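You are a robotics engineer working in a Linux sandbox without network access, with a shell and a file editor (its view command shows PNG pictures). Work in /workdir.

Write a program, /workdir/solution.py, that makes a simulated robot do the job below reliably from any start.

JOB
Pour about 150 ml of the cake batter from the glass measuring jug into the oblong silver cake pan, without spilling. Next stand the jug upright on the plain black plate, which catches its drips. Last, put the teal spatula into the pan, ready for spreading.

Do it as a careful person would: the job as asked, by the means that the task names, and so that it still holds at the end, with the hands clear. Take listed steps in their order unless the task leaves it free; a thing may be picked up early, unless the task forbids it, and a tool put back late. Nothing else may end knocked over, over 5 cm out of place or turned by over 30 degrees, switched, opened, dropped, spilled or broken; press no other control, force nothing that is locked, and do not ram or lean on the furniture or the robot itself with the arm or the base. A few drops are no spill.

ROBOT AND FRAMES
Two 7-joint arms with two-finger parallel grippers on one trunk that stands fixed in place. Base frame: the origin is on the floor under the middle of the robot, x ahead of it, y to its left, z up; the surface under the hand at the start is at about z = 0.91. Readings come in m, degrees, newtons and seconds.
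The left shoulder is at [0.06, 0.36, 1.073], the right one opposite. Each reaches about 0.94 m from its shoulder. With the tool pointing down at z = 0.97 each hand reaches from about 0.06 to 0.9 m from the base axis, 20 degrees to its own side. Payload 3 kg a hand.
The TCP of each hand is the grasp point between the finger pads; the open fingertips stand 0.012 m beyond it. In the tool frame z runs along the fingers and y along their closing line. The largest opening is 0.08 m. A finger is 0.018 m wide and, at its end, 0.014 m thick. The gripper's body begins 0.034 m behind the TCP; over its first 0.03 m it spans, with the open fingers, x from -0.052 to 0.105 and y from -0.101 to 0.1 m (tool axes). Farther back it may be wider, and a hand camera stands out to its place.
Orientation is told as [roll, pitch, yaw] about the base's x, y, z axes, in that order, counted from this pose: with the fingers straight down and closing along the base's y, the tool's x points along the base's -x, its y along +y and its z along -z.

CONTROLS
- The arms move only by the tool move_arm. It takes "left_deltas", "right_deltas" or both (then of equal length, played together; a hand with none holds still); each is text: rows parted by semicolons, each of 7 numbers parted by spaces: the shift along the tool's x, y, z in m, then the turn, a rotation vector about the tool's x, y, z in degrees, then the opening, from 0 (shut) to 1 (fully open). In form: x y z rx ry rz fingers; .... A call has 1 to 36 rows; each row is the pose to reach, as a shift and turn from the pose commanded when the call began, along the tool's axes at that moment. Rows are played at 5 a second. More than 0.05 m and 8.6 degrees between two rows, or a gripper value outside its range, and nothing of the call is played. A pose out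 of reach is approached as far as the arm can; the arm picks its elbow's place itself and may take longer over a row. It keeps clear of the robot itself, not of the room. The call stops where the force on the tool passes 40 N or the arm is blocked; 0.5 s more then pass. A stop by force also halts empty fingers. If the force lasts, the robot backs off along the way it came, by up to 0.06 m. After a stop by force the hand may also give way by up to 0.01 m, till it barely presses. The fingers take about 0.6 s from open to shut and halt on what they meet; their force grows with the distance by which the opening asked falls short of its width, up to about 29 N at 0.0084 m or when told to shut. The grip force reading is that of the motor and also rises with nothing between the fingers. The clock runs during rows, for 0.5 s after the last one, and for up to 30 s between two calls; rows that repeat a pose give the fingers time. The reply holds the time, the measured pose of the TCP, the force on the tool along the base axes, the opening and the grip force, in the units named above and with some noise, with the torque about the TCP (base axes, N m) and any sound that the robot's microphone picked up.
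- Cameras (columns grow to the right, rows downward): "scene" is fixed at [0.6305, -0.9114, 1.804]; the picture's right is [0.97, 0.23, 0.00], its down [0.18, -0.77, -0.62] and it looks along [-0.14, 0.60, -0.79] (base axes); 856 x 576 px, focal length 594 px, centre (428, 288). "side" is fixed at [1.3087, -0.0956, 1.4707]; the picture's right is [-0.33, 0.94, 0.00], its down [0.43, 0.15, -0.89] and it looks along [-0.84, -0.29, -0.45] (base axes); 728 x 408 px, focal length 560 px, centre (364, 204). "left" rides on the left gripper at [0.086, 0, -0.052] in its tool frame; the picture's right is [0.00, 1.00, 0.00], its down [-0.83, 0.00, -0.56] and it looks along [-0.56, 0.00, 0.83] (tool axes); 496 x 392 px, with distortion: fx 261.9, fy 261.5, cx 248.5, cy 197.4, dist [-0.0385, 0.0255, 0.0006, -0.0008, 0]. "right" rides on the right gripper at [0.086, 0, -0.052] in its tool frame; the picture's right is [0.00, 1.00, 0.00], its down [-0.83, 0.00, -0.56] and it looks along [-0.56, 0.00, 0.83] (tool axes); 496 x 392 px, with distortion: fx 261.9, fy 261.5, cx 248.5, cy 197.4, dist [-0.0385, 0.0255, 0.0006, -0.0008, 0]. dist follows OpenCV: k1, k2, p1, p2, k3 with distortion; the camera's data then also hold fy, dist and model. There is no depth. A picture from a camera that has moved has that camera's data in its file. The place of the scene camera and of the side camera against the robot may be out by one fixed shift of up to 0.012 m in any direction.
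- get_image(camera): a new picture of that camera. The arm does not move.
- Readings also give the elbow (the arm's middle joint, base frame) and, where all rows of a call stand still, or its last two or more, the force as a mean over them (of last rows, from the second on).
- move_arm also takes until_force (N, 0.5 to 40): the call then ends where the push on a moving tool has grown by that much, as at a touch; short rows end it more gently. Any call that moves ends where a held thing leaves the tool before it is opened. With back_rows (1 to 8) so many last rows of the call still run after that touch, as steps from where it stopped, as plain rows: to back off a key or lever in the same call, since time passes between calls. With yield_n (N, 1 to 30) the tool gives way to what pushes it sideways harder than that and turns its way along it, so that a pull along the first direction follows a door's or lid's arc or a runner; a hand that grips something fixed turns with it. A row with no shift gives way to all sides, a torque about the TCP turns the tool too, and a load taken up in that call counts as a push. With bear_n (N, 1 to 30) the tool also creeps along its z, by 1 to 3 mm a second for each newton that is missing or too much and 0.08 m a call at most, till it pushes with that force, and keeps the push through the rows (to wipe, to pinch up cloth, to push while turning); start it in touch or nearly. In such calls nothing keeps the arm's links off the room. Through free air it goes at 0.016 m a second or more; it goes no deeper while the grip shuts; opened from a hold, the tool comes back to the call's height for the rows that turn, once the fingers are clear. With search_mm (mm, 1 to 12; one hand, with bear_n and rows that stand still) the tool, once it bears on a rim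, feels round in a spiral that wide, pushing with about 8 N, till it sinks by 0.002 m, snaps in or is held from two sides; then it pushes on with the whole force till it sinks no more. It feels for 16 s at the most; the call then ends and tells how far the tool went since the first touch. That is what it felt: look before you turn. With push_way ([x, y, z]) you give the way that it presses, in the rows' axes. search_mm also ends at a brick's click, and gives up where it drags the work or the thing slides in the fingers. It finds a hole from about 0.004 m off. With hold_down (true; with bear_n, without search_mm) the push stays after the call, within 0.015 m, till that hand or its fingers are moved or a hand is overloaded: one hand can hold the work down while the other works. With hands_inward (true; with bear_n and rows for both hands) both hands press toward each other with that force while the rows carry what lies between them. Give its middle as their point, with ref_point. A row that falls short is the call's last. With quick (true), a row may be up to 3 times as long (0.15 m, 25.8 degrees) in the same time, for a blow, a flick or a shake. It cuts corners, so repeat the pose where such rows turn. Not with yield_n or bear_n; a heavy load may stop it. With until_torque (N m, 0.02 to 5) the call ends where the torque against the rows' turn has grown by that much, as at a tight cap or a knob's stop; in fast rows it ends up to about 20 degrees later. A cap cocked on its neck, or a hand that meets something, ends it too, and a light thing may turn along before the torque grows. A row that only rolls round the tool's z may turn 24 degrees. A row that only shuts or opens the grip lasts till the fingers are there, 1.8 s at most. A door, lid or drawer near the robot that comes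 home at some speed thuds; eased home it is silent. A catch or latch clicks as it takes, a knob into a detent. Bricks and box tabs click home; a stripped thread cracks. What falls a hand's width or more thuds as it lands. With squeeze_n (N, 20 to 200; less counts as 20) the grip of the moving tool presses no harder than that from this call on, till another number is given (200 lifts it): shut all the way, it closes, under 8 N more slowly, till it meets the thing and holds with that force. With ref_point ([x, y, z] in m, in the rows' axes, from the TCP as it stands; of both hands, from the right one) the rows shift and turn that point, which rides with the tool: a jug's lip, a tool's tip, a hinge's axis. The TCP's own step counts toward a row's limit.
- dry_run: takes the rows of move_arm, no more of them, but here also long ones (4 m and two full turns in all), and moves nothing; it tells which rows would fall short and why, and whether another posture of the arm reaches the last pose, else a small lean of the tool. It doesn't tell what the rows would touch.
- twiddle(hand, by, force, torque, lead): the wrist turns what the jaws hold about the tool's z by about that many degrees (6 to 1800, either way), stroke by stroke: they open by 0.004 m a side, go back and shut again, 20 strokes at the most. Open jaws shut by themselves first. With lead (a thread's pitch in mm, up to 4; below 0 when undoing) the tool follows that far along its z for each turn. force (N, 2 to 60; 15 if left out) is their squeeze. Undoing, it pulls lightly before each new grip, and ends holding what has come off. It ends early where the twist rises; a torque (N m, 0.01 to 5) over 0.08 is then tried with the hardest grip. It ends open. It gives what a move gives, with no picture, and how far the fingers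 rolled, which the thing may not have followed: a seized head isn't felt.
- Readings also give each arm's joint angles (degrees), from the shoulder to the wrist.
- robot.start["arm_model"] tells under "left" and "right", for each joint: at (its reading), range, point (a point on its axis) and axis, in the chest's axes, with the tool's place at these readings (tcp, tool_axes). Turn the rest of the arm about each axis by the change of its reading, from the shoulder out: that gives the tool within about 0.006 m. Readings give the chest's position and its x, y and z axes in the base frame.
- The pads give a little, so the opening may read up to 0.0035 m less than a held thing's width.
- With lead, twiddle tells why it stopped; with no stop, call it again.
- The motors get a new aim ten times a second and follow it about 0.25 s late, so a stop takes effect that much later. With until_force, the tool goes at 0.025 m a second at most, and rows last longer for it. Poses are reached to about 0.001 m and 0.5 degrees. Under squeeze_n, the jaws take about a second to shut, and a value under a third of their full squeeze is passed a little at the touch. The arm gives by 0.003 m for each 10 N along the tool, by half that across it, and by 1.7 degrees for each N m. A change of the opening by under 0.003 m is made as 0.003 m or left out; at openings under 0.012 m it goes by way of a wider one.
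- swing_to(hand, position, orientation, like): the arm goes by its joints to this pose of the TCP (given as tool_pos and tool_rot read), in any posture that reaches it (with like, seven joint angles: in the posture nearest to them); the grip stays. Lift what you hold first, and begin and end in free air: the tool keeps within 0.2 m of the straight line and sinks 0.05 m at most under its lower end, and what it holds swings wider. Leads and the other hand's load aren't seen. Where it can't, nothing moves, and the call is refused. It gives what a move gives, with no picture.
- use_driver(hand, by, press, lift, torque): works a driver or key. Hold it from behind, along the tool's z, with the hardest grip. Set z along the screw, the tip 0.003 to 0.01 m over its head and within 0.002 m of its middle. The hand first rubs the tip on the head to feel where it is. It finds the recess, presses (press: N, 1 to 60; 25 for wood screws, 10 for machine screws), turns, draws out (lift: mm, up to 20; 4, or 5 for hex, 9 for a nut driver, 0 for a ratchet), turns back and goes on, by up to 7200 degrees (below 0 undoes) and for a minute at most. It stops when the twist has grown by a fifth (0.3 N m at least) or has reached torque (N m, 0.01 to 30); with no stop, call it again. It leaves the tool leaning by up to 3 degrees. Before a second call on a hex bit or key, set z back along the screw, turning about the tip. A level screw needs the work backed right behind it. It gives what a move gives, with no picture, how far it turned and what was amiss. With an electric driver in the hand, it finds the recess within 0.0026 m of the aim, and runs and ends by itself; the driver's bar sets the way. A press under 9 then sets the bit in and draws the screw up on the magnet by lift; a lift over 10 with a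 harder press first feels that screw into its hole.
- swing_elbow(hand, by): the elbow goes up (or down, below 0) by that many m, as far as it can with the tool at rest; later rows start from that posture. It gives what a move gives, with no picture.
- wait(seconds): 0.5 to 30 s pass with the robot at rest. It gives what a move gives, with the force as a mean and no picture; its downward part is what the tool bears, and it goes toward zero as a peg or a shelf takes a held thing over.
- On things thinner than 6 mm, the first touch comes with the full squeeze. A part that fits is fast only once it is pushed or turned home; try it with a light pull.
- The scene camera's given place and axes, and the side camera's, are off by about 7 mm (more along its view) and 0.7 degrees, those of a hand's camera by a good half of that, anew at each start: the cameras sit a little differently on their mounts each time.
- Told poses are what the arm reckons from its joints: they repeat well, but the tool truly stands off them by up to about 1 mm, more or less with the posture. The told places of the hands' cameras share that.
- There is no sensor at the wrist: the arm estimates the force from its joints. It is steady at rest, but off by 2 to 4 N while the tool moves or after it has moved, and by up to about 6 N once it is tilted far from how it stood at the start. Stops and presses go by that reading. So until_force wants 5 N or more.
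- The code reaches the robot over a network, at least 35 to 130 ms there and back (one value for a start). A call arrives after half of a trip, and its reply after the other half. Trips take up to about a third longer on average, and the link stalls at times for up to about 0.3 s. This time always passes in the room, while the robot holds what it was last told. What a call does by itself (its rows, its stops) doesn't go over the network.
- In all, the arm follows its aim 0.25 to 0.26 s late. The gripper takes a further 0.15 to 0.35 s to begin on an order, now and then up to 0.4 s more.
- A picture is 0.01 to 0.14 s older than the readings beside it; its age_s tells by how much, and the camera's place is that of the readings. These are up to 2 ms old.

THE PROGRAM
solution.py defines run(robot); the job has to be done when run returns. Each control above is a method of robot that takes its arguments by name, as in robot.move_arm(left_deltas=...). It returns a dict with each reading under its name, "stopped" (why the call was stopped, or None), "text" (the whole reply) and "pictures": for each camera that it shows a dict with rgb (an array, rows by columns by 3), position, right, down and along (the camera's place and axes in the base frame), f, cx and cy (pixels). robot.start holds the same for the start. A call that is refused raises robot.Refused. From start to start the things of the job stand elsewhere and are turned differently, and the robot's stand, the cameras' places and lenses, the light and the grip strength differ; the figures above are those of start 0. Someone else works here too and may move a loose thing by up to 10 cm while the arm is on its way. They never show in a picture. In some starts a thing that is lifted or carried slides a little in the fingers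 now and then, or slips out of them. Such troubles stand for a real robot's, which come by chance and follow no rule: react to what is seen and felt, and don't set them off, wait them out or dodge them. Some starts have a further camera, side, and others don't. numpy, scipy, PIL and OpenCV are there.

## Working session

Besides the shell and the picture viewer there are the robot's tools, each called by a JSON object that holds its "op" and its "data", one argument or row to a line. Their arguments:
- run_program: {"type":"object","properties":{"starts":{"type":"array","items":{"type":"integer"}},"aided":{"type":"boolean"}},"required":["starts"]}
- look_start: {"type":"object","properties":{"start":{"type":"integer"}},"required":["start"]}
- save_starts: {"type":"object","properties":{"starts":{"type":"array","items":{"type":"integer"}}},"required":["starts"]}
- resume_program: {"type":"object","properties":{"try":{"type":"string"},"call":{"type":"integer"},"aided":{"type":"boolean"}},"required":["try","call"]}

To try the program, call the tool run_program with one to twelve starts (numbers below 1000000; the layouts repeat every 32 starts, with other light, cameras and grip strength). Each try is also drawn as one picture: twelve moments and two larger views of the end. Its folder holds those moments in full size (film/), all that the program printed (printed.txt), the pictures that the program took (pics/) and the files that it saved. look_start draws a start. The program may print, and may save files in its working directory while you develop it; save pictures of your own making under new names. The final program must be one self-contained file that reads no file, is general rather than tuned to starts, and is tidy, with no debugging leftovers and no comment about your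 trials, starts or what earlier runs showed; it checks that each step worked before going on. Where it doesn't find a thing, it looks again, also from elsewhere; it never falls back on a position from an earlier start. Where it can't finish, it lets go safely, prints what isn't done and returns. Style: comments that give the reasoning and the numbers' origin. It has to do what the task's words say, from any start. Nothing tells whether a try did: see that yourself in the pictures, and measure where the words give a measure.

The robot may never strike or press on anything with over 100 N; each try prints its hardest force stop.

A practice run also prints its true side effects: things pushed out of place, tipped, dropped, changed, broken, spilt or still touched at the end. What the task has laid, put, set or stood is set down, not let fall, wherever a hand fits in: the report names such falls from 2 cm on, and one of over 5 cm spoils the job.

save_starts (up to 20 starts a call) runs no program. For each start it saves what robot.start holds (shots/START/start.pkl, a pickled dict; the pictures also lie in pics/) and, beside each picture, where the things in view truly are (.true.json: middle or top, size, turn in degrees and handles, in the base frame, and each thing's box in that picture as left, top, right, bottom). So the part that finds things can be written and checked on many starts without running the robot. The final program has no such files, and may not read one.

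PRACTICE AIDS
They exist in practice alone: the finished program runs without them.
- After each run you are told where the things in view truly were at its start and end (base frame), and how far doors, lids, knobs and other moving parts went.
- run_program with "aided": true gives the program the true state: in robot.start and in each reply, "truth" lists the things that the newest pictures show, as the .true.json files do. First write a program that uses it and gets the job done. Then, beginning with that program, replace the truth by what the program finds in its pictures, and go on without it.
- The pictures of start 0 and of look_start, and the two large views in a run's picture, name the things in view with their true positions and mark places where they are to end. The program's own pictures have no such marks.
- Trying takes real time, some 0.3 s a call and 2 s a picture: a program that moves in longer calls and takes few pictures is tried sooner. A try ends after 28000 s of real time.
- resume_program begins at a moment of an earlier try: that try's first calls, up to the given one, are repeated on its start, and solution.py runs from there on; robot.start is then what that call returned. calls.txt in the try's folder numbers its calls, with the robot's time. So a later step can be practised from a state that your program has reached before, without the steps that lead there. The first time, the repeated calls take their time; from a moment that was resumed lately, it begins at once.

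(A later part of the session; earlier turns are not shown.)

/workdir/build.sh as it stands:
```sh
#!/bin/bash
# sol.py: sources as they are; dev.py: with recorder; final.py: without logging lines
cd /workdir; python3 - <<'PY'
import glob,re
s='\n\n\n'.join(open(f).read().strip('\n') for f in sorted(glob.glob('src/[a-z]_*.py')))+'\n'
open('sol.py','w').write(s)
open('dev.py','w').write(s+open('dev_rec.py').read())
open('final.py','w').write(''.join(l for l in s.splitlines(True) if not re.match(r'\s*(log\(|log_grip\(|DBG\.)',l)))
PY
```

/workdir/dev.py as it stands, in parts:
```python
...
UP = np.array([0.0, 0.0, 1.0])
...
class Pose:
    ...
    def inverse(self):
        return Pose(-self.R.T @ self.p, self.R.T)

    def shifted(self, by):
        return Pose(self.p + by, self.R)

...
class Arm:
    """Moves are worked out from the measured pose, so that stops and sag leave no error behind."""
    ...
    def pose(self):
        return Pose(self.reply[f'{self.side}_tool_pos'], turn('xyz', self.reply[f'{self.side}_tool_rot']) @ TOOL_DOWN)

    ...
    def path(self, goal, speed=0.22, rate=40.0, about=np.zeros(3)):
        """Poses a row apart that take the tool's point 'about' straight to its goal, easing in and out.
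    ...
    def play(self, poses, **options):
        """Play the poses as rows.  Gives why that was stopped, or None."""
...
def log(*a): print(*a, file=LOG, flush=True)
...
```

```bash
cd /workdir; cat src/d_things.py; sed -n '/def grip_spatula/,/def in_pan/p' src_old31/f_job.py; cat dev_rec.py
```

```text
# ---------------------------------------------------------------- pan, plate and spatula

ANYWHERE = ((0.68, -0.25), 0.5)         # middle and half width of the square that the right hand can work in

# The pan's frame: origin in the middle of the rim, x along its length.
PAN_RIM = Shape(0.169, 0.119, 0.024)
PAN_RIM_Z = 0.981                       # it stands on the hob
PAN_DEPTH = 0.055

PLATE = circle(0.1)
PLATE_RIM_Z, PLATE_WELL_Z = 0.929, 0.916
# Its edge's contrast times its fit is over a third; for the hob and other dark things it is under a fifth.
# Where the plate is known to be and the jug hides much of it, the lower bound will do.
PLATE_SURE, PLATE_LIKELY = 0.27, 0.2


def fit_rims(view, guess):
    """Five likely fits of the pan's bright rim within 25 mm and 3 degrees of the guess, as fit_outline gives them.

    The height is fitted too.  That takes up the camera's error along its view, so the rim's known size
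    becomes the yardstick for what lies in the pan.
    """
    lines = np.tanh((view.light - blur(view.light, 2.0)) / 0.05) * view.clear
    shifts = np.concatenate([plan_grid((0, 0), 0.025, z, 0.002) for z in np.arange(-0.02, 0.021, 0.004)]).reshape(-1, 3)
    rim, likely = PAN_RIM.outline(80)[0], []
    for yaw in (-3, -1.5, 0, 1.5, 3):
        turned = guess @ Pose(R=turn('z', yaw))
        score = view.sample(lines, turned(rim) + shifts[:, None]).mean(axis=1)
        # The floor's edge and the hob's frame run close beside the rim, so the runners-up are tried as well.
        for _ in range(3):
            shift = shifts[score.argmax()]
            likely.append((score.max(), turned.shifted(shift)))
            score[np.linalg.norm(shifts - shift, axis=1) < 0.012] = -np.inf
    return [fit_outline(view, view.light, PAN_RIM, pan, ridge, (0.01, 0.01, 0.01, 0.05, 0), (4, 2))
            for _, pan in sorted(likely, key=lambda pair: -pair[0])[:5]]


def find_pan(view, *last):
    """The pan is smooth inside a sharp rim.  Once batter lies in it, its last place may be the better guess."""
    plan, found = Plan(view, *ANYWHERE, PAN_RIM_Z, 0.005), []
    for yaw in np.arange(-90, 90, 4.0):
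        rim, share = plan.mean(view.edges, PAN_RIM, -0.004, 0.004, yaw)
        inside = plan.mean(view.edges, PAN_RIM, -0.06, -0.008, yaw)[0]
        score, place = plan.peaks(np.where(share > 0.7, rim - 2 * inside, -np.inf))[0]
        found.append((score, *place, yaw))
    rims = [rim for guess in (level_pose(*max(found)[1:]), *last) for rim in fit_rims(view, guess)]

    def merit(rim):
        # Of two fits that are about as good, the one nearer the known height and the last place wins.
        return rim[3] - 5 * (abs(rim[0].p[2] - PAN_RIM_Z) + sum(min(apart(rim[0], pan), 0.02) for pan in last))

    pan, _, seen, fits = max(rims, key=merit)
    DBG.append((round(seen, 2), round(fits, 2)))
    # The rim fits along 70 % of what shows or more, and other lines along under half, except close by the pan.
    # A first find needs more of it in sight: with a whole side out of the picture, the fit errs by up to 2 cm.
    if (fits > 0.65 and seen > 0.45) if last else (fits > 0.55 and seen > 0.7):
        return level_pose(*pan.p, wrap(2 * pan.yaw) / 2)
    return None


def find_plate(view, area=ANYWHERE, needed=PLATE_SURE):
    """The plate is a dark disc that lacks the granite's brown, also where it mirrors the lights."""
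    smooth = blur(view.rgb, 1.0)
    brown = 1.15 * smooth[..., 0] - smooth[..., 2]
    # Scaled so that the camera's cast and exposure drop out; the granite's specks all end up near 1.
    low, usual = np.percentile(brown, (3, 50))
    brown = np.clip((brown - low) / (0.55 * (usual - low) + 1), 0, 1).astype(np.float32)
    plan = Plan(view, *area, PLATE_RIM_Z, 0.003)
    outside, share = plan.mean(brown, PLATE, 0.002, 0.014)
    inside, share_inside = plan.mean(brown, PLATE, -0.014, -0.002)
    inside = np.maximum(inside, plan.mean(brown, PLATE, -0.035, -0.014)[0])
    for contrast, place in plan.peaks(np.where(np.minimum(share, share_inside) > 0.3, outside - inside, -1), 3):
        plate, _, seen, fits = fit_outline(view, brown, PLATE, Pose(place), step_up, (0.01, 0.01, 0, 0, 0.0003))
        DBG.append((contrast, seen, fits, 0, plate.p, low, usual))
        if seen > 0.25 and contrast * fits > needed:
            return plate
    return None


def find_batter(view, pan, depth):
    """Where the jug seems to stand: from afar its batter is a pale, fairly smooth disc."""
    plan, disc = Plan(view, *ANYWHERE, COUNTER_Z + depth, 0.002), circle(JUG_INNER + JUG_FLARE * depth)
    inside, share = plan.mean(view.light, disc, -0.012, -0.002)
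    whole = plan.mean(view.light, disc, -1, -0.002)[0]
    outside = plan.mean(view.light, disc, 0.002, 0.012)[0]
    rough = plan.mean(view.edges, disc, -1, -0.004)[0]
    possible = (share > 0.7) & (PAN_RIM.distance(pan.inverse()(plan.grid)) > 0.04)
    for strength, place in plan.peaks((np.minimum(inside, whole) - outside) * np.maximum(0.7 - rough, 0) * possible, 4):
        # Part of a larger pale thing scores too, but only the batter is darker on all sides.
        rings = place + np.array([0.036, 0.066, 0.072, 0.078])[:, None, None] * disc.outline(60)[1]
        light, seen = view.sample(view.light, rings), view.sees(rings).all(axis=0)
        around = np.mean((light[0] > light[1:].min(axis=0) + 0.3) & seen)
        DBG.append((strength, seen.mean(), around, 0, place))
        # The print and the handle may cover a fifth of the way round.
        if strength > 0.1 and around > 0.8:
            return Pose(place)
    return None


# The spatula's frame: origin in its middle, x toward the blade.  It is 0.311 m long and 0.011 m thick.
BLADE = Shape(0.043, 0.029, 0.008)
BLADE_ROOT, BLADE_MIDDLE = np.array([0.07, 0.0, 0.0]), np.array([0.113, 0.0, 0.0])
SPATULA_ENDS = [(0.155, 0, 0), (-0.155, 0, 0)]
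SPATULA_Z = 0.005                       # of its middle, over what it lies on


def spatula_edges():
    """Points and outward normals on the sides of the handle, and on the clean half of the blade's outline."""
    x = np.tile(np.arange(-0.14, 0.066, 0.008), 2)
    normals = np.outer(np.repeat((-1, 1), len(x) // 2), (0, 1, 0))
    half = np.interp(x, (-0.14, -0.1, 0.0, 0.03, 0.06), (0.0125, 0.012, 0.008, 0.007, 0.009))
    points, outward = BLADE.outline(90)
    clean = (points[:, 0] < 0.005) & (np.abs(points[:, 1]) > 0.003)
    return ((np.outer(x, (1, 0, 0)) + half[:, None] * normals, normals),
            (points[clean] + BLADE_MIDDLE, outward[clean]))


def spatula_colours(view):
    """How much like the handle's wood and like the blade's teal each pixel is, from 0 to 1."""
    red, green, blue = np.moveaxis(blur(view.rgb, 0.7) / np.median(view.grey), 2, 0)
    return np.clip((red - blue) / 1.2, 0, 1), np.clip(((green + blue) / 2 - red) / 0.7 + 0.2, 0, 1)


def refit_spatula(view, guess, yaws=np.arange(-6, 6.1, 1), reach=0.008, rises=(0.0,)):
    """The spatula's pose if the colour steps at its handle's and blade's edges show near the guess, else None.
    The guess is turned about the blade, shifted sideways, and raised along the line of sight."""
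    sight = view.pose.p - guess(BLADE_MIDDLE)
    shifts = np.concatenate([plan_grid((0, 0), reach, 0, reach / 8) + rise * sight / sight[2] for rise in rises])
    shifts, colours, edges, fits = shifts.reshape(-1, 1, 3), spatula_colours(view), spatula_edges(), []
    for yaw in yaws:
        pose, steps = guess @ Pose(BLADE_MIDDLE, turn('z', yaw)) @ Pose(-BLADE_MIDDLE), []
        for colour, (points, normals) in zip(colours, edges):
            inner, outer = (pose(points + way * normals) + shifts for way in (-0.003, 0.003))
            seen = view.sees(inner) & view.sees(outer)
            step = (view.sample(colour, inner) - view.sample(colour, outer)) * seen
            steps.append(step.sum(axis=1) / np.maximum(seen.sum(axis=1), 12))
        k = np.argmax(sum(steps))
        fits.append((np.array(steps)[:, k], pose.shifted(shifts[k, 0])))
    steps, pose = max(fits, key=lambda fit: fit[0].sum())
    DBG.append(tuple(steps))
    # The handle's step is about 0.5 and the blade's 0.9; chance gives under 0.15 for one of them.
    return pose if steps.min() > 0.2 else None


def find_spatula(view, z=COUNTER_Z + SPATULA_Z):
    """The blade is a teal patch, and the handle runs out from it in some direction.  The spatula is taken
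    to lie level, at the height that the blade's size tells; z is a guess of that."""
    plan, teal = Plan(view, *ANYWHERE, z, 0.003), spatula_colours(view)[1]
    inside, outside = (plan.mean(teal, circle(0.03), *band)[0] for band in ((-1, 0), (0.02, 0.035)))
    heights = COUNTER_Z + SPATULA_Z + np.arange(0, 0.13, 0.015)
    for _, place in plan.peaks(inside - outside, 3):
        pose = refit_spatula(view, Pose(place - BLADE_MIDDLE), np.arange(0, 360, 3), 0.024)
        pose = pose and refit_spatula(view, pose, np.arange(-4, 4.1, 2), 0.016, heights - z)
        if pose is not None:
            return refit_spatula(view, pose)
    return None


def place_spatula(views, fits):
    """The spatula's true height and slope, from its level fits in a view from either side of it.

    Each camera and its fit span a plane, and the spatula lies where the two planes meet.  The rays to the
    blade's root tell where along that line.
    """
    eyes = [view.pose.p for view in views]
    rays = [fit(BLADE_ROOT) - eye for fit, eye in zip(fits, eyes)]
    axis = np.cross(*[np.cross(ray, fit.R[:, 0]) for ray, fit in zip(rays, fits)])
    axis *= np.sign(axis @ fits[0].R[:, 0]) / np.linalg.norm(axis)
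    near, far = np.linalg.lstsq(np.c_[rays[0], -rays[1]], eyes[1] - eyes[0], rcond=None)[0]
    # The outline that shows is the top's, 3 mm over the middle.
    root = (eyes[0] + near * rays[0] + eyes[1] + far * rays[1]) / 2 - 0.003 * UP
    return Pose(root, turn('z', heading(axis)) @ turn('y', -np.degrees(np.arcsin(axis[2])))) @ Pose(-BLADE_ROOT)


# Batter runs out into a level disc 8.5 mm deep, which is what the fall of the level in the jug gives.
PUDDLE_DEPTH = 0.00853
PUDDLE_Z = -0.052                       # of the edge that shows, in the pan's frame


def measure_puddle(view, middle, radius):
    """The puddle's middle, its radius, and the share of its edge that shows; radius is what it last was."""
    bearing = np.radians(np.arange(0, 360, 6.0))
    out = np.c_[np.cos(bearing), np.sin(bearing), 0 * bearing]
    # Between two looks the puddle gains less than a disc of 75 mm radius, which is the whole 150 ml.
    radii = np.arange(max(radius - 0.008, 0.004), min(np.hypot(radius, 0.075), 0.1), 0.001)
    best = (-np.inf,)
    for centre in plan_grid(middle, 0.021, middle[2], 0.003).reshape(-1, 3):
        rings = view.sample(view.light, centre + radii[None, :, None] * out[:, None])
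        score = np.tanh((rings[:, :-4] - rings[:, 4:]) / 0.05).mean(axis=0)
        best = max(best, (score.max(), radii[score.argmax() + 2], tuple(centre)))
    _, radius, centre = best
    pose, growth, seen, fits = fit_outline(view, view.light, circle(radius), Pose(centre), falling,
                                           (0.005, 0.005, 0, 0, 0.005), (3, 2))
    return pose.p, radius + growth, seen * fits


def puddle_ml(radius):
    return 1e6 * np.pi * radius ** 2 * PUDDLE_DEPTH
    def grip_spatula(self):
        """Close the fingers on the handle, as near its balance point as the pan leaves room for the hand."""
        spatula, axes = self.measure_spatula()
        # A lean of 7 degrees lifts one end of the hand over the rim, should the spatula lie off-centre in the pan.
        choices = product(np.arange(-16, 4) / 100, (0, -7, 7))
        for miss, lean in sorted(choices, key=lambda choice: abs(choice[0]) + abs(choice[1]) / 500):
            # At this height the fingertips, 12 mm beyond the TCP, stand on what it lies on.
            grip = Pose((BALANCE_X + miss, 0, 0.012 - SPATULA_Z), axes)
            tool = spatula @ grip @ Pose(R=turn('x', lean))
            if hand_fits(tool, self.pan):
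                break
        else:
            raise Trouble('there is no room for the hand beside the pan')
        self.right.move(tool @ Pose((0, 0, -0.1)))
        self.right.move(tool @ Pose((0, 0, -0.05)))
        seen = refit_spatula(self.right.picture(), spatula)
        log('  pre-grasp', grip.p, lean, off('spatula', seen), np.round(DBG[-1], 2))
        # From the handle's side the fingers hide the blade, and the check is left to their closing.
        if axes[0, 0] > 0 and (seen is None or apart(seen, spatula) > MOVED):
            raise Trouble('the spatula was moved')
        self.right.move(tool @ Pose((0, 0, -0.015)), speed=0.06)
        self.right.touch_down(tool, 0.002, beyond=0.006)
        self.close_on('spatula')
        self.load, self.grip = 'spatula', grip
        self.home = self.held

    def take_spatula(self):
        """Get a grip within 15 mm of the balance point, where the spatula stays level in the fingers."""
        self.grip_spatula()
        miss = self.grip.p[0] - BALANCE_X
        if abs(miss) > 0.015 and self.home.p[2] < COUNTER_Z + 0.02:
            # Draw it clear of the pan along its length, and take it anew.
            clear = self.home @ Pose((miss + 0.015 * np.sign(miss), 0, 0))
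            self.carry(clear.shifted(0.003 * UP), speed=0.04)
            self.set_down(clear)
            self.right.move(self.right.pose.shifted(0.08 * UP))
            self.grip_spatula()

    def in_pan(self):


# ---- dev only
import pickle, inspect, traceback
LOG = open('log.txt', 'w'); DBG = []
def log(*a): print(*a, file=LOG, flush=True)
REC = []; TRUTH = {}
def _picture(self):
    r = self.robot.get_image(camera=self.side)
    now = {t['name']: t for t in r.get('truth', None) or []}
    TRUTH.update(now)
    tag = '/'.join([f.function for f in inspect.stack(0)[1:5] if f.function not in ('look', 'run', '<listcomp>', '_run', '<module>', 'attempt')][::-1])
    REC.append(dict(tag=tag, side=self.side, pic=r['pictures'][self.side], width=self.width, truth=dict(TRUTH), fresh=list(now), time=self.reply['time'], mount=self.mount, tool=(self.pose.p, self.pose.R)))
    return View(r['pictures'][self.side], self.width, self.mount)
Arm.picture = _picture
_play = Arm.play
def _logged(self, poses, **o):
    s = _play(self, poses, **o)
    if (s and 'as much as was asked' not in s) or 'out of reach' in self.reply['text'] or 'clear of' in self.reply['text']: log('  STOP', self.side, self.reply['time'], s, o, self.pose.p, self.width, self.reply[self.side + '_wrist_force'], [l for l in self.reply['text'].split('\n') if 'reach' in l or 'clear' in l])
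    return s
Arm.play = _logged
_run = run
def run(robot):
    TRUTH.update({t['name']: t for t in robot.start.get('truth', None) or []})
    try: _run(robot)
    except Exception: log(traceback.format_exc()); print('CRASH')
    finally: pickle.dump(REC, open('rec.pkl', 'wb'))
NAMES = dict(jug='glass measuring jug', pan='oblong cake pan', plate='side plate', spatula='teal spatula')
def off(name, pose):
    if pose is None: return 'None'
    t = TRUTH.get(NAMES[name])
    if t is None: return '[%.4f %.4f %.4f yaw %.1f]' % (*pose.p, pose.yaw)
    T = level_pose(*t['centre'], t['yaw'] - 90 * (name == 'pan')) @ Pose((0.0168 * (name == 'jug'), 0, 0))
    return '[%.1f %.1f yaw %.1f%s]' % (*(1000 * (pose.p - T.p))[:2], 0 if name == 'plate' else wrap(pose.yaw - T.yaw), ' z %.0f tilt %.0f/%s' % (1000 * (pose.p - T.p)[2], pose.tilt, t['tilt']) if name == 'spatula' else '')
def in_hand(job):
    t = TRUTH.get(NAMES.get(job.load))
    if t is None: return ''
    return 'true-in-hand %s tilt %s w %.4f' % ((1000 * (job.held.inverse()(t['centre']) - ((-0.0168, 0, 0.055) if job.load == 'jug' else 0))).round(0), t['tilt'], job.right.width)
def log_grip(job, seat):
    REC[-1]['grip'] = seat; REC[-1]['depth'] = job.depth
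    log('  hold t %.1f match %.2f slide %.1f bearing %.1f twist %.1f' % (job.right.reply['time'], DBG[-1], 1000 * seat[1], seat[0], seat[2]), in_hand(job))
```

```bash
cd /workdir; ls runs | tail -40; ls runs/038_start74 runs/039*; cat runs/038_start74/printed.txt; cat q26.py; cat dev_hold.py
```

```text
031_start21
031_start22
031_start23
031_start24
031_start25
032_start26
032_start27
032_start28
032_start29
032_start30
032_start31
033_start29
034_start18
034_start27
035_start27
036_start50
036_start59
037_start61
037_start64
037_start65
037_start66
037_start67
037_start68
037_start69
037_start70
037_start71
037_start72
037_start82
037_start91
038_start73
038_start74
038_start75
038_start76
038_start77
038_start78
038_start79
038_start80
038_start81
038_start83
039_start74
runs/038_start74:
calls.txt
film
film.png
pics
printed.txt
solution.py

runs/039_start74:
calls.txt
film
film.png
log.txt
pics
printed.txt
rec.pkl
solution.py
Trouble: the jug has slipped out of the fingers.
Trouble: the jug has slid too far in the fingers.
Trouble: the jug has slid too far in the fingers.
Trouble: the jug has slid too far in the fingers.
Trouble: the jug has slid too far in the fingers.
Trouble: the jug has slid too far in the fingers.
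Not done: pouring the batter; standing the jug on the plate; putting the spatula into the pan.
from q18 import *
import glob,os,sys
run=sys.argv[1]; names=[os.path.basename(f)[:-4] for f in sorted(glob.glob(f'runs/{run}/pics/*_right.png'))][1:]
vs=[load(run,n,0.004) for n in names]
for k in [i for i in range(len(vs)) if vs[i].tool.p[2]<0.995 and i+1<len(vs) and abs(vs[i+1].tool.p[2]-1.003)<0.004]:
    P=max((Pinch(vs[k],b,0.045) for b in (34,-34)),key=lambda P:P.match); print(run,names[k],P.seen.round(3),round(P.match,2),end=' ')
    for n,v in list(zip(names,vs))[k+1:k+7]:
        seat=P.follow(v,0.045)
        if DBG[-1]>0.25: print('| z%.3f %.1f'%(v.tool.p[2],1000*seat[1]),end=' ')
    print()

def _run(robot):
    a = Arm(robot, 'right'); a.opening = 0.0
    def show(tag):
        r = a.reply; t = {t['name']: t for t in robot.get_image(camera='right')['truth']}['glass measuring jug']
        log(tag, r['time'], 'z %.3f' % a.pose.p[2], 'w', a.width, 'g', r['right_grip_force'], 'F', r['right_wrist_force'], 'T', r['right_ft_torque'], 'in hand', (1000 * a.pose.inverse()(t['centre'])).round(0), 'tilt', t['tilt'], (r['stopped'] or '')[-75:-40])
    show('start')
    base = a.pose
    # margin against acceleration: jerk the jug up and down by 10 mm, close over the counter
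    for k in range(3):
        a.play([base.shifted(0.012 * UP), base.shifted(-0.006 * UP)] * 3 + [base]); show('jerk')
    # margin against a weaker squeeze
    a.play([base.shifted(-0.007 * UP)] * 2); show('low')
    for opening in (0.0005, 0.0, 0.0015, 0.0, 0.0025):
        a.opening = opening; a.play([base.shifted(-0.007 * UP)] * 8); show('opening %.4f' % opening)
```

```bash
cd /workdir; cut -c1-200 runs/038_start74/calls.txt | grep -v dry_run | head -150
```

```text
1 2.1 s move_arm
3 4.4 s move_arm
4 4.6 s get_image
6 6.7 s move_arm
7 6.8 s get_image
12 9.2 s move_arm
13 9.4 s get_image
15 11.4 s move_arm
16 11.5 s get_image
18 14.7 s move_arm
19 14.8 s get_image
21 17.8 s move_arm
22 17.9 s get_image
24 20.7 s move_arm
25 20.8 s get_image
27 23.8 s move_arm
28 23.9 s get_image
29 28.2 s move_arm
30 29.0 s move_arm
31 29.1 s get_image
32 33.3 s move_arm
33 35.5 s move_arm
34 35.6 s get_image
35 37.5 s move_arm
36 37.6 s get_image
37 40.2 s move_arm
38 41.0 s move_arm
39 43.3 s move_arm
40 44.9 s move_arm
41 46.2 s move_arm
42 47.0 s move_arm
47 51.1 s move_arm
48 51.2 s get_image
51 54.9 s move_arm
52 55.0 s get_image
57 58.8 s move_arm
58 58.9 s get_image
63 60.5 s move_arm
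64 60.7 s get_image
67 63.5 s move_arm
68 63.6 s get_image
70 67.2 s move_arm
71 67.4 s get_image
73 70.3 s move_arm
74 70.5 s get_image
76 73.2 s move_arm
77 73.3 s get_image
79 76.3 s move_arm
80 76.4 s get_image
81 80.3 s move_arm
82 81.2 s move_arm
83 81.3 s get_image
84 85.5 s move_arm
85 87.7 s move_arm
86 87.8 s get_image
87 90.0 s move_arm
88 90.2 s get_image
89 93.5 s move_arm
90 93.6 s get_image
91 98.1 s move_arm
92 98.2 s get_image
93 100.0 s move_arm
94 101.2 s move_arm
95 101.3 s get_image
96 105.8 s move_arm
97 105.9 s get_image
98 109.0 s move_arm
99 109.1 s get_image
100 112.8 s move_arm
101 113.6 s move_arm
102 115.9 s move_arm
103 117.5 s move_arm
104 118.9 s move_arm
105 119.8 s move_arm
108 123.2 s move_arm
109 123.3 s get_image
112 125.3 s move_arm
113 125.4 s get_image
115 128.1 s move_arm
116 128.2 s get_image
119 131.2 s move_arm
120 131.4 s get_image
123 133.9 s move_arm
124 134.0 s get_image
126 137.5 s move_arm
127 137.7 s get_image
129 140.6 s move_arm
130 140.7 s get_image
132 143.5 s move_arm
133 143.8 s get_image
135 146.7 s move_arm
136 146.9 s get_image
137 151.1 s move_arm
138 152.1 s move_arm
139 152.2 s get_image
140 156.4 s move_arm
141 158.7 s move_arm
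142 158.8 s get_image
143 160.8 s move_arm
144 160.9 s get_image
145 164.6 s move_arm
146 164.8 s get_image
147 166.9 s move_arm
148 167.7 s move_arm
149 167.8 s get_image
150 169.8 s move_arm
151 170.0 s get_image
152 172.9 s move_arm
153 173.0 s get_image
154 176.5 s move_arm
155 177.3 s move_arm
156 179.7 s move_arm
157 181.4 s move_arm
158 182.8 s move_arm
159 183.6 s move_arm
161 188.0 s move_arm
162 188.1 s get_image
164 190.2 s move_arm
165 190.3 s get_image
168 193.3 s move_arm
169 193.4 s get_image
171 196.2 s move_arm
172 196.4 s get_image
174 199.5 s move_arm
175 199.7 s get_image
177 202.6 s move_arm
178 202.7 s get_image
180 205.5 s move_arm
181 205.6 s get_image
183 208.5 s move_arm
184 208.6 s get_image
185 213.7 s move_arm
186 214.5 s move_arm
187 214.6 s get_image
188 218.8 s move_arm
189 221.0 s move_arm
190 221.1 s get_image
191 223.2 s move_arm
192 223.3 s get_image
193 225.1 s move_arm
194 225.9 s move_arm
195 226.1 s get_image
196 228.0 s move_arm
197 228.1 s get_image
198 230.4 s move_arm
199 230.5 s get_image
200 234.2 s move_arm
201 235.1 s move_arm
202 237.3 s move_arm
203 238.9 s move_arm
```

```bash
cd /workdir; python3 q26.py 038_start74; cat runs/039_start74/log.txt; for s in 91 70 71; do python3 q26.py 037_start$s; done
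```

```text
038_start74 040_right [-3.1707e+01 -3.0000e-03 -1.7970e+00] 0.69 | z1.003 1.4 
038_start74 101_right [-3.2276e+01 -2.0000e-03 -1.1590e+00] 0.7 | z1.003 1.4 | z1.106 1.9 | z1.106 27.9 | z1.132 28.6 | z1.133 28.8 | z1.032 29.0 
038_start74 166_right [-3.1574e+01 -2.0000e-03 -1.8570e+00] 0.72 | z1.003 1.3 | z1.106 27.5 | z1.106 27.8 | z1.106 28.1 | z1.031 28.6 
038_start74 220_right [ 3.2739e+01  4.0000e-03 -1.7820e+00] 0.31 | z1.004 16.3 | z1.003 16.2 | z1.004 16.4 | z1.019 16.7 
038_start74 272_right [ 3.3359e+01  2.0000e-03 -1.4630e+00] 0.44 | z1.003 0.6 | z1.105 28.7 | z1.105 28.6 | z1.104 28.5 | z1.031 28.3 
038_start74 326_right [ 3.3061e+01  3.0000e-03 -1.8350e+00] 0.39 | z1.004 17.0 | z1.003 17.0 | z1.003 16.9 
start 37.6 z 1.002 w 0.0036 g 24.0 F [0.2, 1.6, -6.9] T [-0.14, -0.47, 0.02] in hand [ 10. -36.  26.] tilt 2 
jerk 39.8 z 1.004 w 0.0036 g 24.3 F [-1.2, 1.8, -3.2] T [0.02, 0.02, -0.02] in hand [  9. -37.  43.] tilt 1 
jerk 41.9 z 1.004 w 0.0036 g 24.3 F [1.1, 1.8, 0.2] T [-0.09, 0.18, 0.06] in hand [ 10. -36.  42.] tilt 0 
jerk 44.1 z 1.003 w 0.0038 g 23.5 F [0.7, 2.0, 0.3] T [-0.13, 0.33, 0.06] in hand [  9. -37.  42.] tilt 0 
low 45.2 z 1.002 w 0.004 g 24.4 F [-0.4, 3.8, 13.0] T [-0.15, 0.4, 0.06] in hand [  9. -38.  42.] tilt 0 
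opening 0.0005 47.5 z 1.002 w 0.004 g 24.2 F [-1.6, 2.5, 26.0] T [-0.08, 0.46, 0.0] in hand [  9. -37.  41.] tilt 0 
opening 0.0000 49.9 z 0.995 w 0.0042 g 24.4 F [-2.2, 2.9, 27.2] T [0.02, 0.45, 0.08] in hand [  9. -37.  34.] tilt 0 
opening 0.0015 52.2 z 0.995 w 0.004 g 24.4 F [-2.3, 2.6, 26.3] T [-0.04, 0.44, -0.01] in hand [  9. -37.  35.] tilt 0 
opening 0.0000 54.6 z 0.995 w 0.004 g 23.7 F [-2.4, 2.7, 26.4] T [0.04, 0.46, -0.04] in hand [  9. -37.  35.] tilt 0 
opening 0.0025 58.4 z 0.995 w 0.004 g 23.8 F [-0.1, -1.7, 24.0] T [0.16, 0.43, 0.02] in hand [ 10. -37.  34.] tilt 0 
037_start91 040_right [-3.8279e+01  3.0000e-03  3.7010e+00] 0.58 | z1.004 18.2 | z1.004 14.9 | z1.003 14.7 | z1.015 16.0 
037_start91 108_right [-3.8586e+01  4.0000e-03  3.9050e+00] 0.56 | z1.003 0.7 | z1.105 0.7 | z1.106 0.9 | z1.104 0.9 | z1.106 0.9 | z1.106 0.9 
037_start70 033_right [-3.3097e+01  1.0000e-03 -2.7600e-01] 0.69 | z1.003 0.9 | z1.105 28.2 | z1.105 28.3 | z1.105 28.2 | z1.030 28.1 
037_start70 103_right [-3.2597e+01  1.0000e-03 -7.5600e-01] 0.68 | z1.004 0.7 | z1.104 0.8 | z1.105 1.0 | z1.105 0.8 | z1.105 0.8 | z1.106 0.9 
037_start71 033_right [-3.1336e+01 -3.0000e-03 -2.2960e+00] 0.73 | z1.004 20.3 | z1.003 11.3 | z0.999 10.8 | z1.011 11.2 
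037_start71 101_right [-3.0745e+01 -4.0000e-03 -3.0640e+00] 0.78 | z1.003 1.0 | z1.106 1.1 | z1.104 1.1 | z1.106 1.2 | z1.105 1.0 | z1.105 1.2 
```

View /workdir/runs/038_start74/film.png

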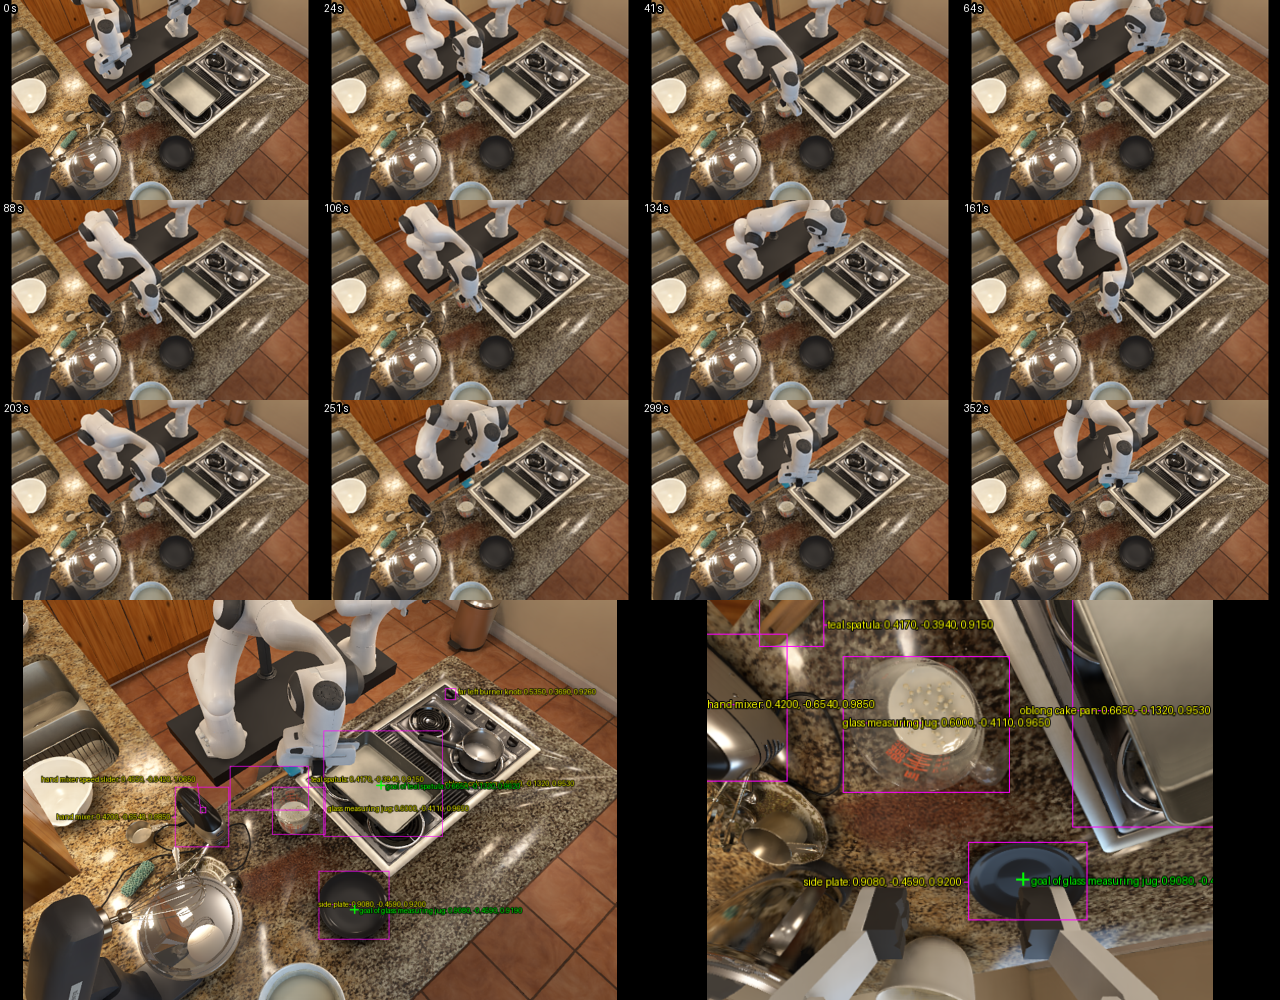

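```bash
cd /workdir; cat > dev_hold2.py <<'EOF'

def _run(robot):
    a = Arm(robot, 'right'); a.opening = 0.0
    def show(tag):
        r = a.reply; t = {t['name']: t for t in robot.get_image(camera='right')['truth']}['glass measuring jug']
        log(tag, r['time'], 'z %.3f' % a.pose.p[2], 'w', a.width, 'g', r['right_grip_force'], 'F', r['right_wrist_force'], 'T', r['right_ft_torque'], 'in hand', (1000 * a.pose.inverse()(t['centre'])).round(0), 'tilt', t['tilt'], (r['stopped'] or '')[-75:-40])
        return a.pose.inverse()(t['centre'])[2]
    z0 = show('start')
    base = a.pose
    for k in range(3):
        a.play([base] * 15); show('still')
    for k in range(1, 9):
        a.play(a.path(base.shifted(0.01 * k * UP), speed=0.008))
        if show('slow') > z0 + 0.01: break
    for k in range(2):
        a.play([a.pose] * 15); show('still')
EOF
./build.sh; cat dev.py dev_hold2.py > solution.py
```

```text
(no output)
```

{"op": "resume_program", "data": {
  "try": "038_start74",
  "call": 36,
  "aided": true
}}

```text
start 74: the program ran to its end; ended at 59 s after 13 calls; force stops 0; side effects: measuring jug is still touched; picture: runs/040_start74/film.png
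truly, at the start (base frame, m): glass measuring jug middle [0.592, -0.42, 0.965], turned -152.0 degrees; oblong cake pan middle [0.665, -0.132, 0.953], turned 93.0 degrees; side plate middle [0.908, -0.459, 0.92], turned 92.0 degrees; teal spatula middle [0.417, -0.394, 0.915], turned 89.0 degrees; hand mixer speed slider middle [0.455, -0.642, 1.065], slid to 0.0 (shut 0.0, open 0.012); beater eject button middle [0.424, -0.645, 1.064], slid to -0.0 (shut 0.0, open 0.004); hand mixer middle [0.42, -0.654, 0.985], turned 95.0 degrees; measuring spoon middle [0.516, -0.728, 0.929], turned -65.0 degrees; ornate teaspoon middle [0.505, -0.791, 0.931], turned -25.0 degrees
truly, at the end (base frame, m): glass measuring jug middle [0.593, -0.421, 0.973], turned -152.0 degrees; oblong cake pan middle [0.665, -0.132, 0.953], turned 93.0 degrees; side plate middle [0.908, -0.459, 0.92], turned 92.0 degrees; teal spatula middle [0.417, -0.394, 0.915], turned 89.0 degrees; top peninsula drawer middle [0.617, -0.285, 0.777], slid to 0.0 (shut 0.0, open 0.475); hand mixer speed slider middle [0.455, -0.642, 1.065], slid to 0.0 (shut 0.0, open 0.012); hand mixer middle [0.42, -0.654, 0.985], turned 95.0 degrees; measuring spoon middle [0.516, -0.728, 0.929], turned -65.0 degrees; large measuring cup middle [0.624, -0.753, 0.942], turned 61.0 degrees; leaf-patterned plate middle [0.586, -0.772, 0.922], turned 100.0 degrees; ornate teaspoon middle [0.505, -0.791, 0.931], turned -25.0 degrees; steel mixer bowl middle [0.732, -0.816, 1.029], turned 109.0 degrees; second peninsula drawer middle [0.617, -0.285, 0.625], slid to 0.0 (shut 0.0, open 0.475); steel beater middle [0.505, -0.778, 0.942], turned 11.0 degrees; steel beater middle [0.54, -0.791, 0.946], turned 94.0 degrees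; far left burner knob middle [0.535, 0.369, 0.926], turned to 0.0 degrees (shut 0.0, open 200.0)
truly, parts that move: hand mixer speed slider slides from 0 (shut) to 12 (open) mm: 0 at the start, 0 to 0 on the way, 0 at the end; beater eject button slides from 0 (shut) to 4 (open) mm: -0 at the start, -0 to -0 on the way, -0 at the end; top peninsula drawer slides from 0 (shut) to 475 (open) mm: 0 at the start, 0 to 0 on the way, 0 at the end; second peninsula drawer slides from 0 (shut) to 475 (open) mm: 0 at the start, 0 to 0 on the way, 0 at the end; far left burner knob turns from 0 (shut) to 200 (open) degrees: 0 at the start, 0 to 0 on the way, 0 at the end
```

```bash
cd /workdir; cat runs/040_start74/log.txt; cp final_037.py solution.py
```

```text
start 37.6 z 1.002 w 0.0036 g 24.0 F [0.2, 1.6, -6.9] T [-0.14, -0.47, 0.02] in hand [ 11. -36.  26.] tilt 2 
still 41.4 z 1.003 w 0.0038 g 24.1 F [0.2, 2.0, -6.9] T [-0.1, -0.52, -0.07] in hand [ 11. -36.  27.] tilt 2 
still 45.2 z 1.002 w 0.0038 g 24.1 F [0.6, 1.8, -6.5] T [-0.06, -0.5, 0.07] in hand [ 10. -36.  27.] tilt 2 
still 49.0 z 1.002 w 0.0038 g 24.4 F [0.6, 1.9, -6.5] T [-0.09, -0.47, 0.05] in hand [ 10. -36.  27.] tilt 2 
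slow 51.5 z 1.010 w 0.0036 g 23.4 F [1.4, 2.1, -1.3] T [-0.17, -0.37, -0.05] in hand [ 10. -36.  40.] tilt 2 
still 55.2 z 1.010 w 0.0038 g 23.5 F [1.4, 2.0, -1.3] T [-0.16, -0.35, -0.04] in hand [ 10. -36.  40.] tilt 2 
still 59.0 z 1.010 w 0.0038 g 24.0 F [1.4, 2.0, -1.2] T [-0.17, -0.37, -0.05] in hand [ 10. -36.  41.] tilt 2 
```

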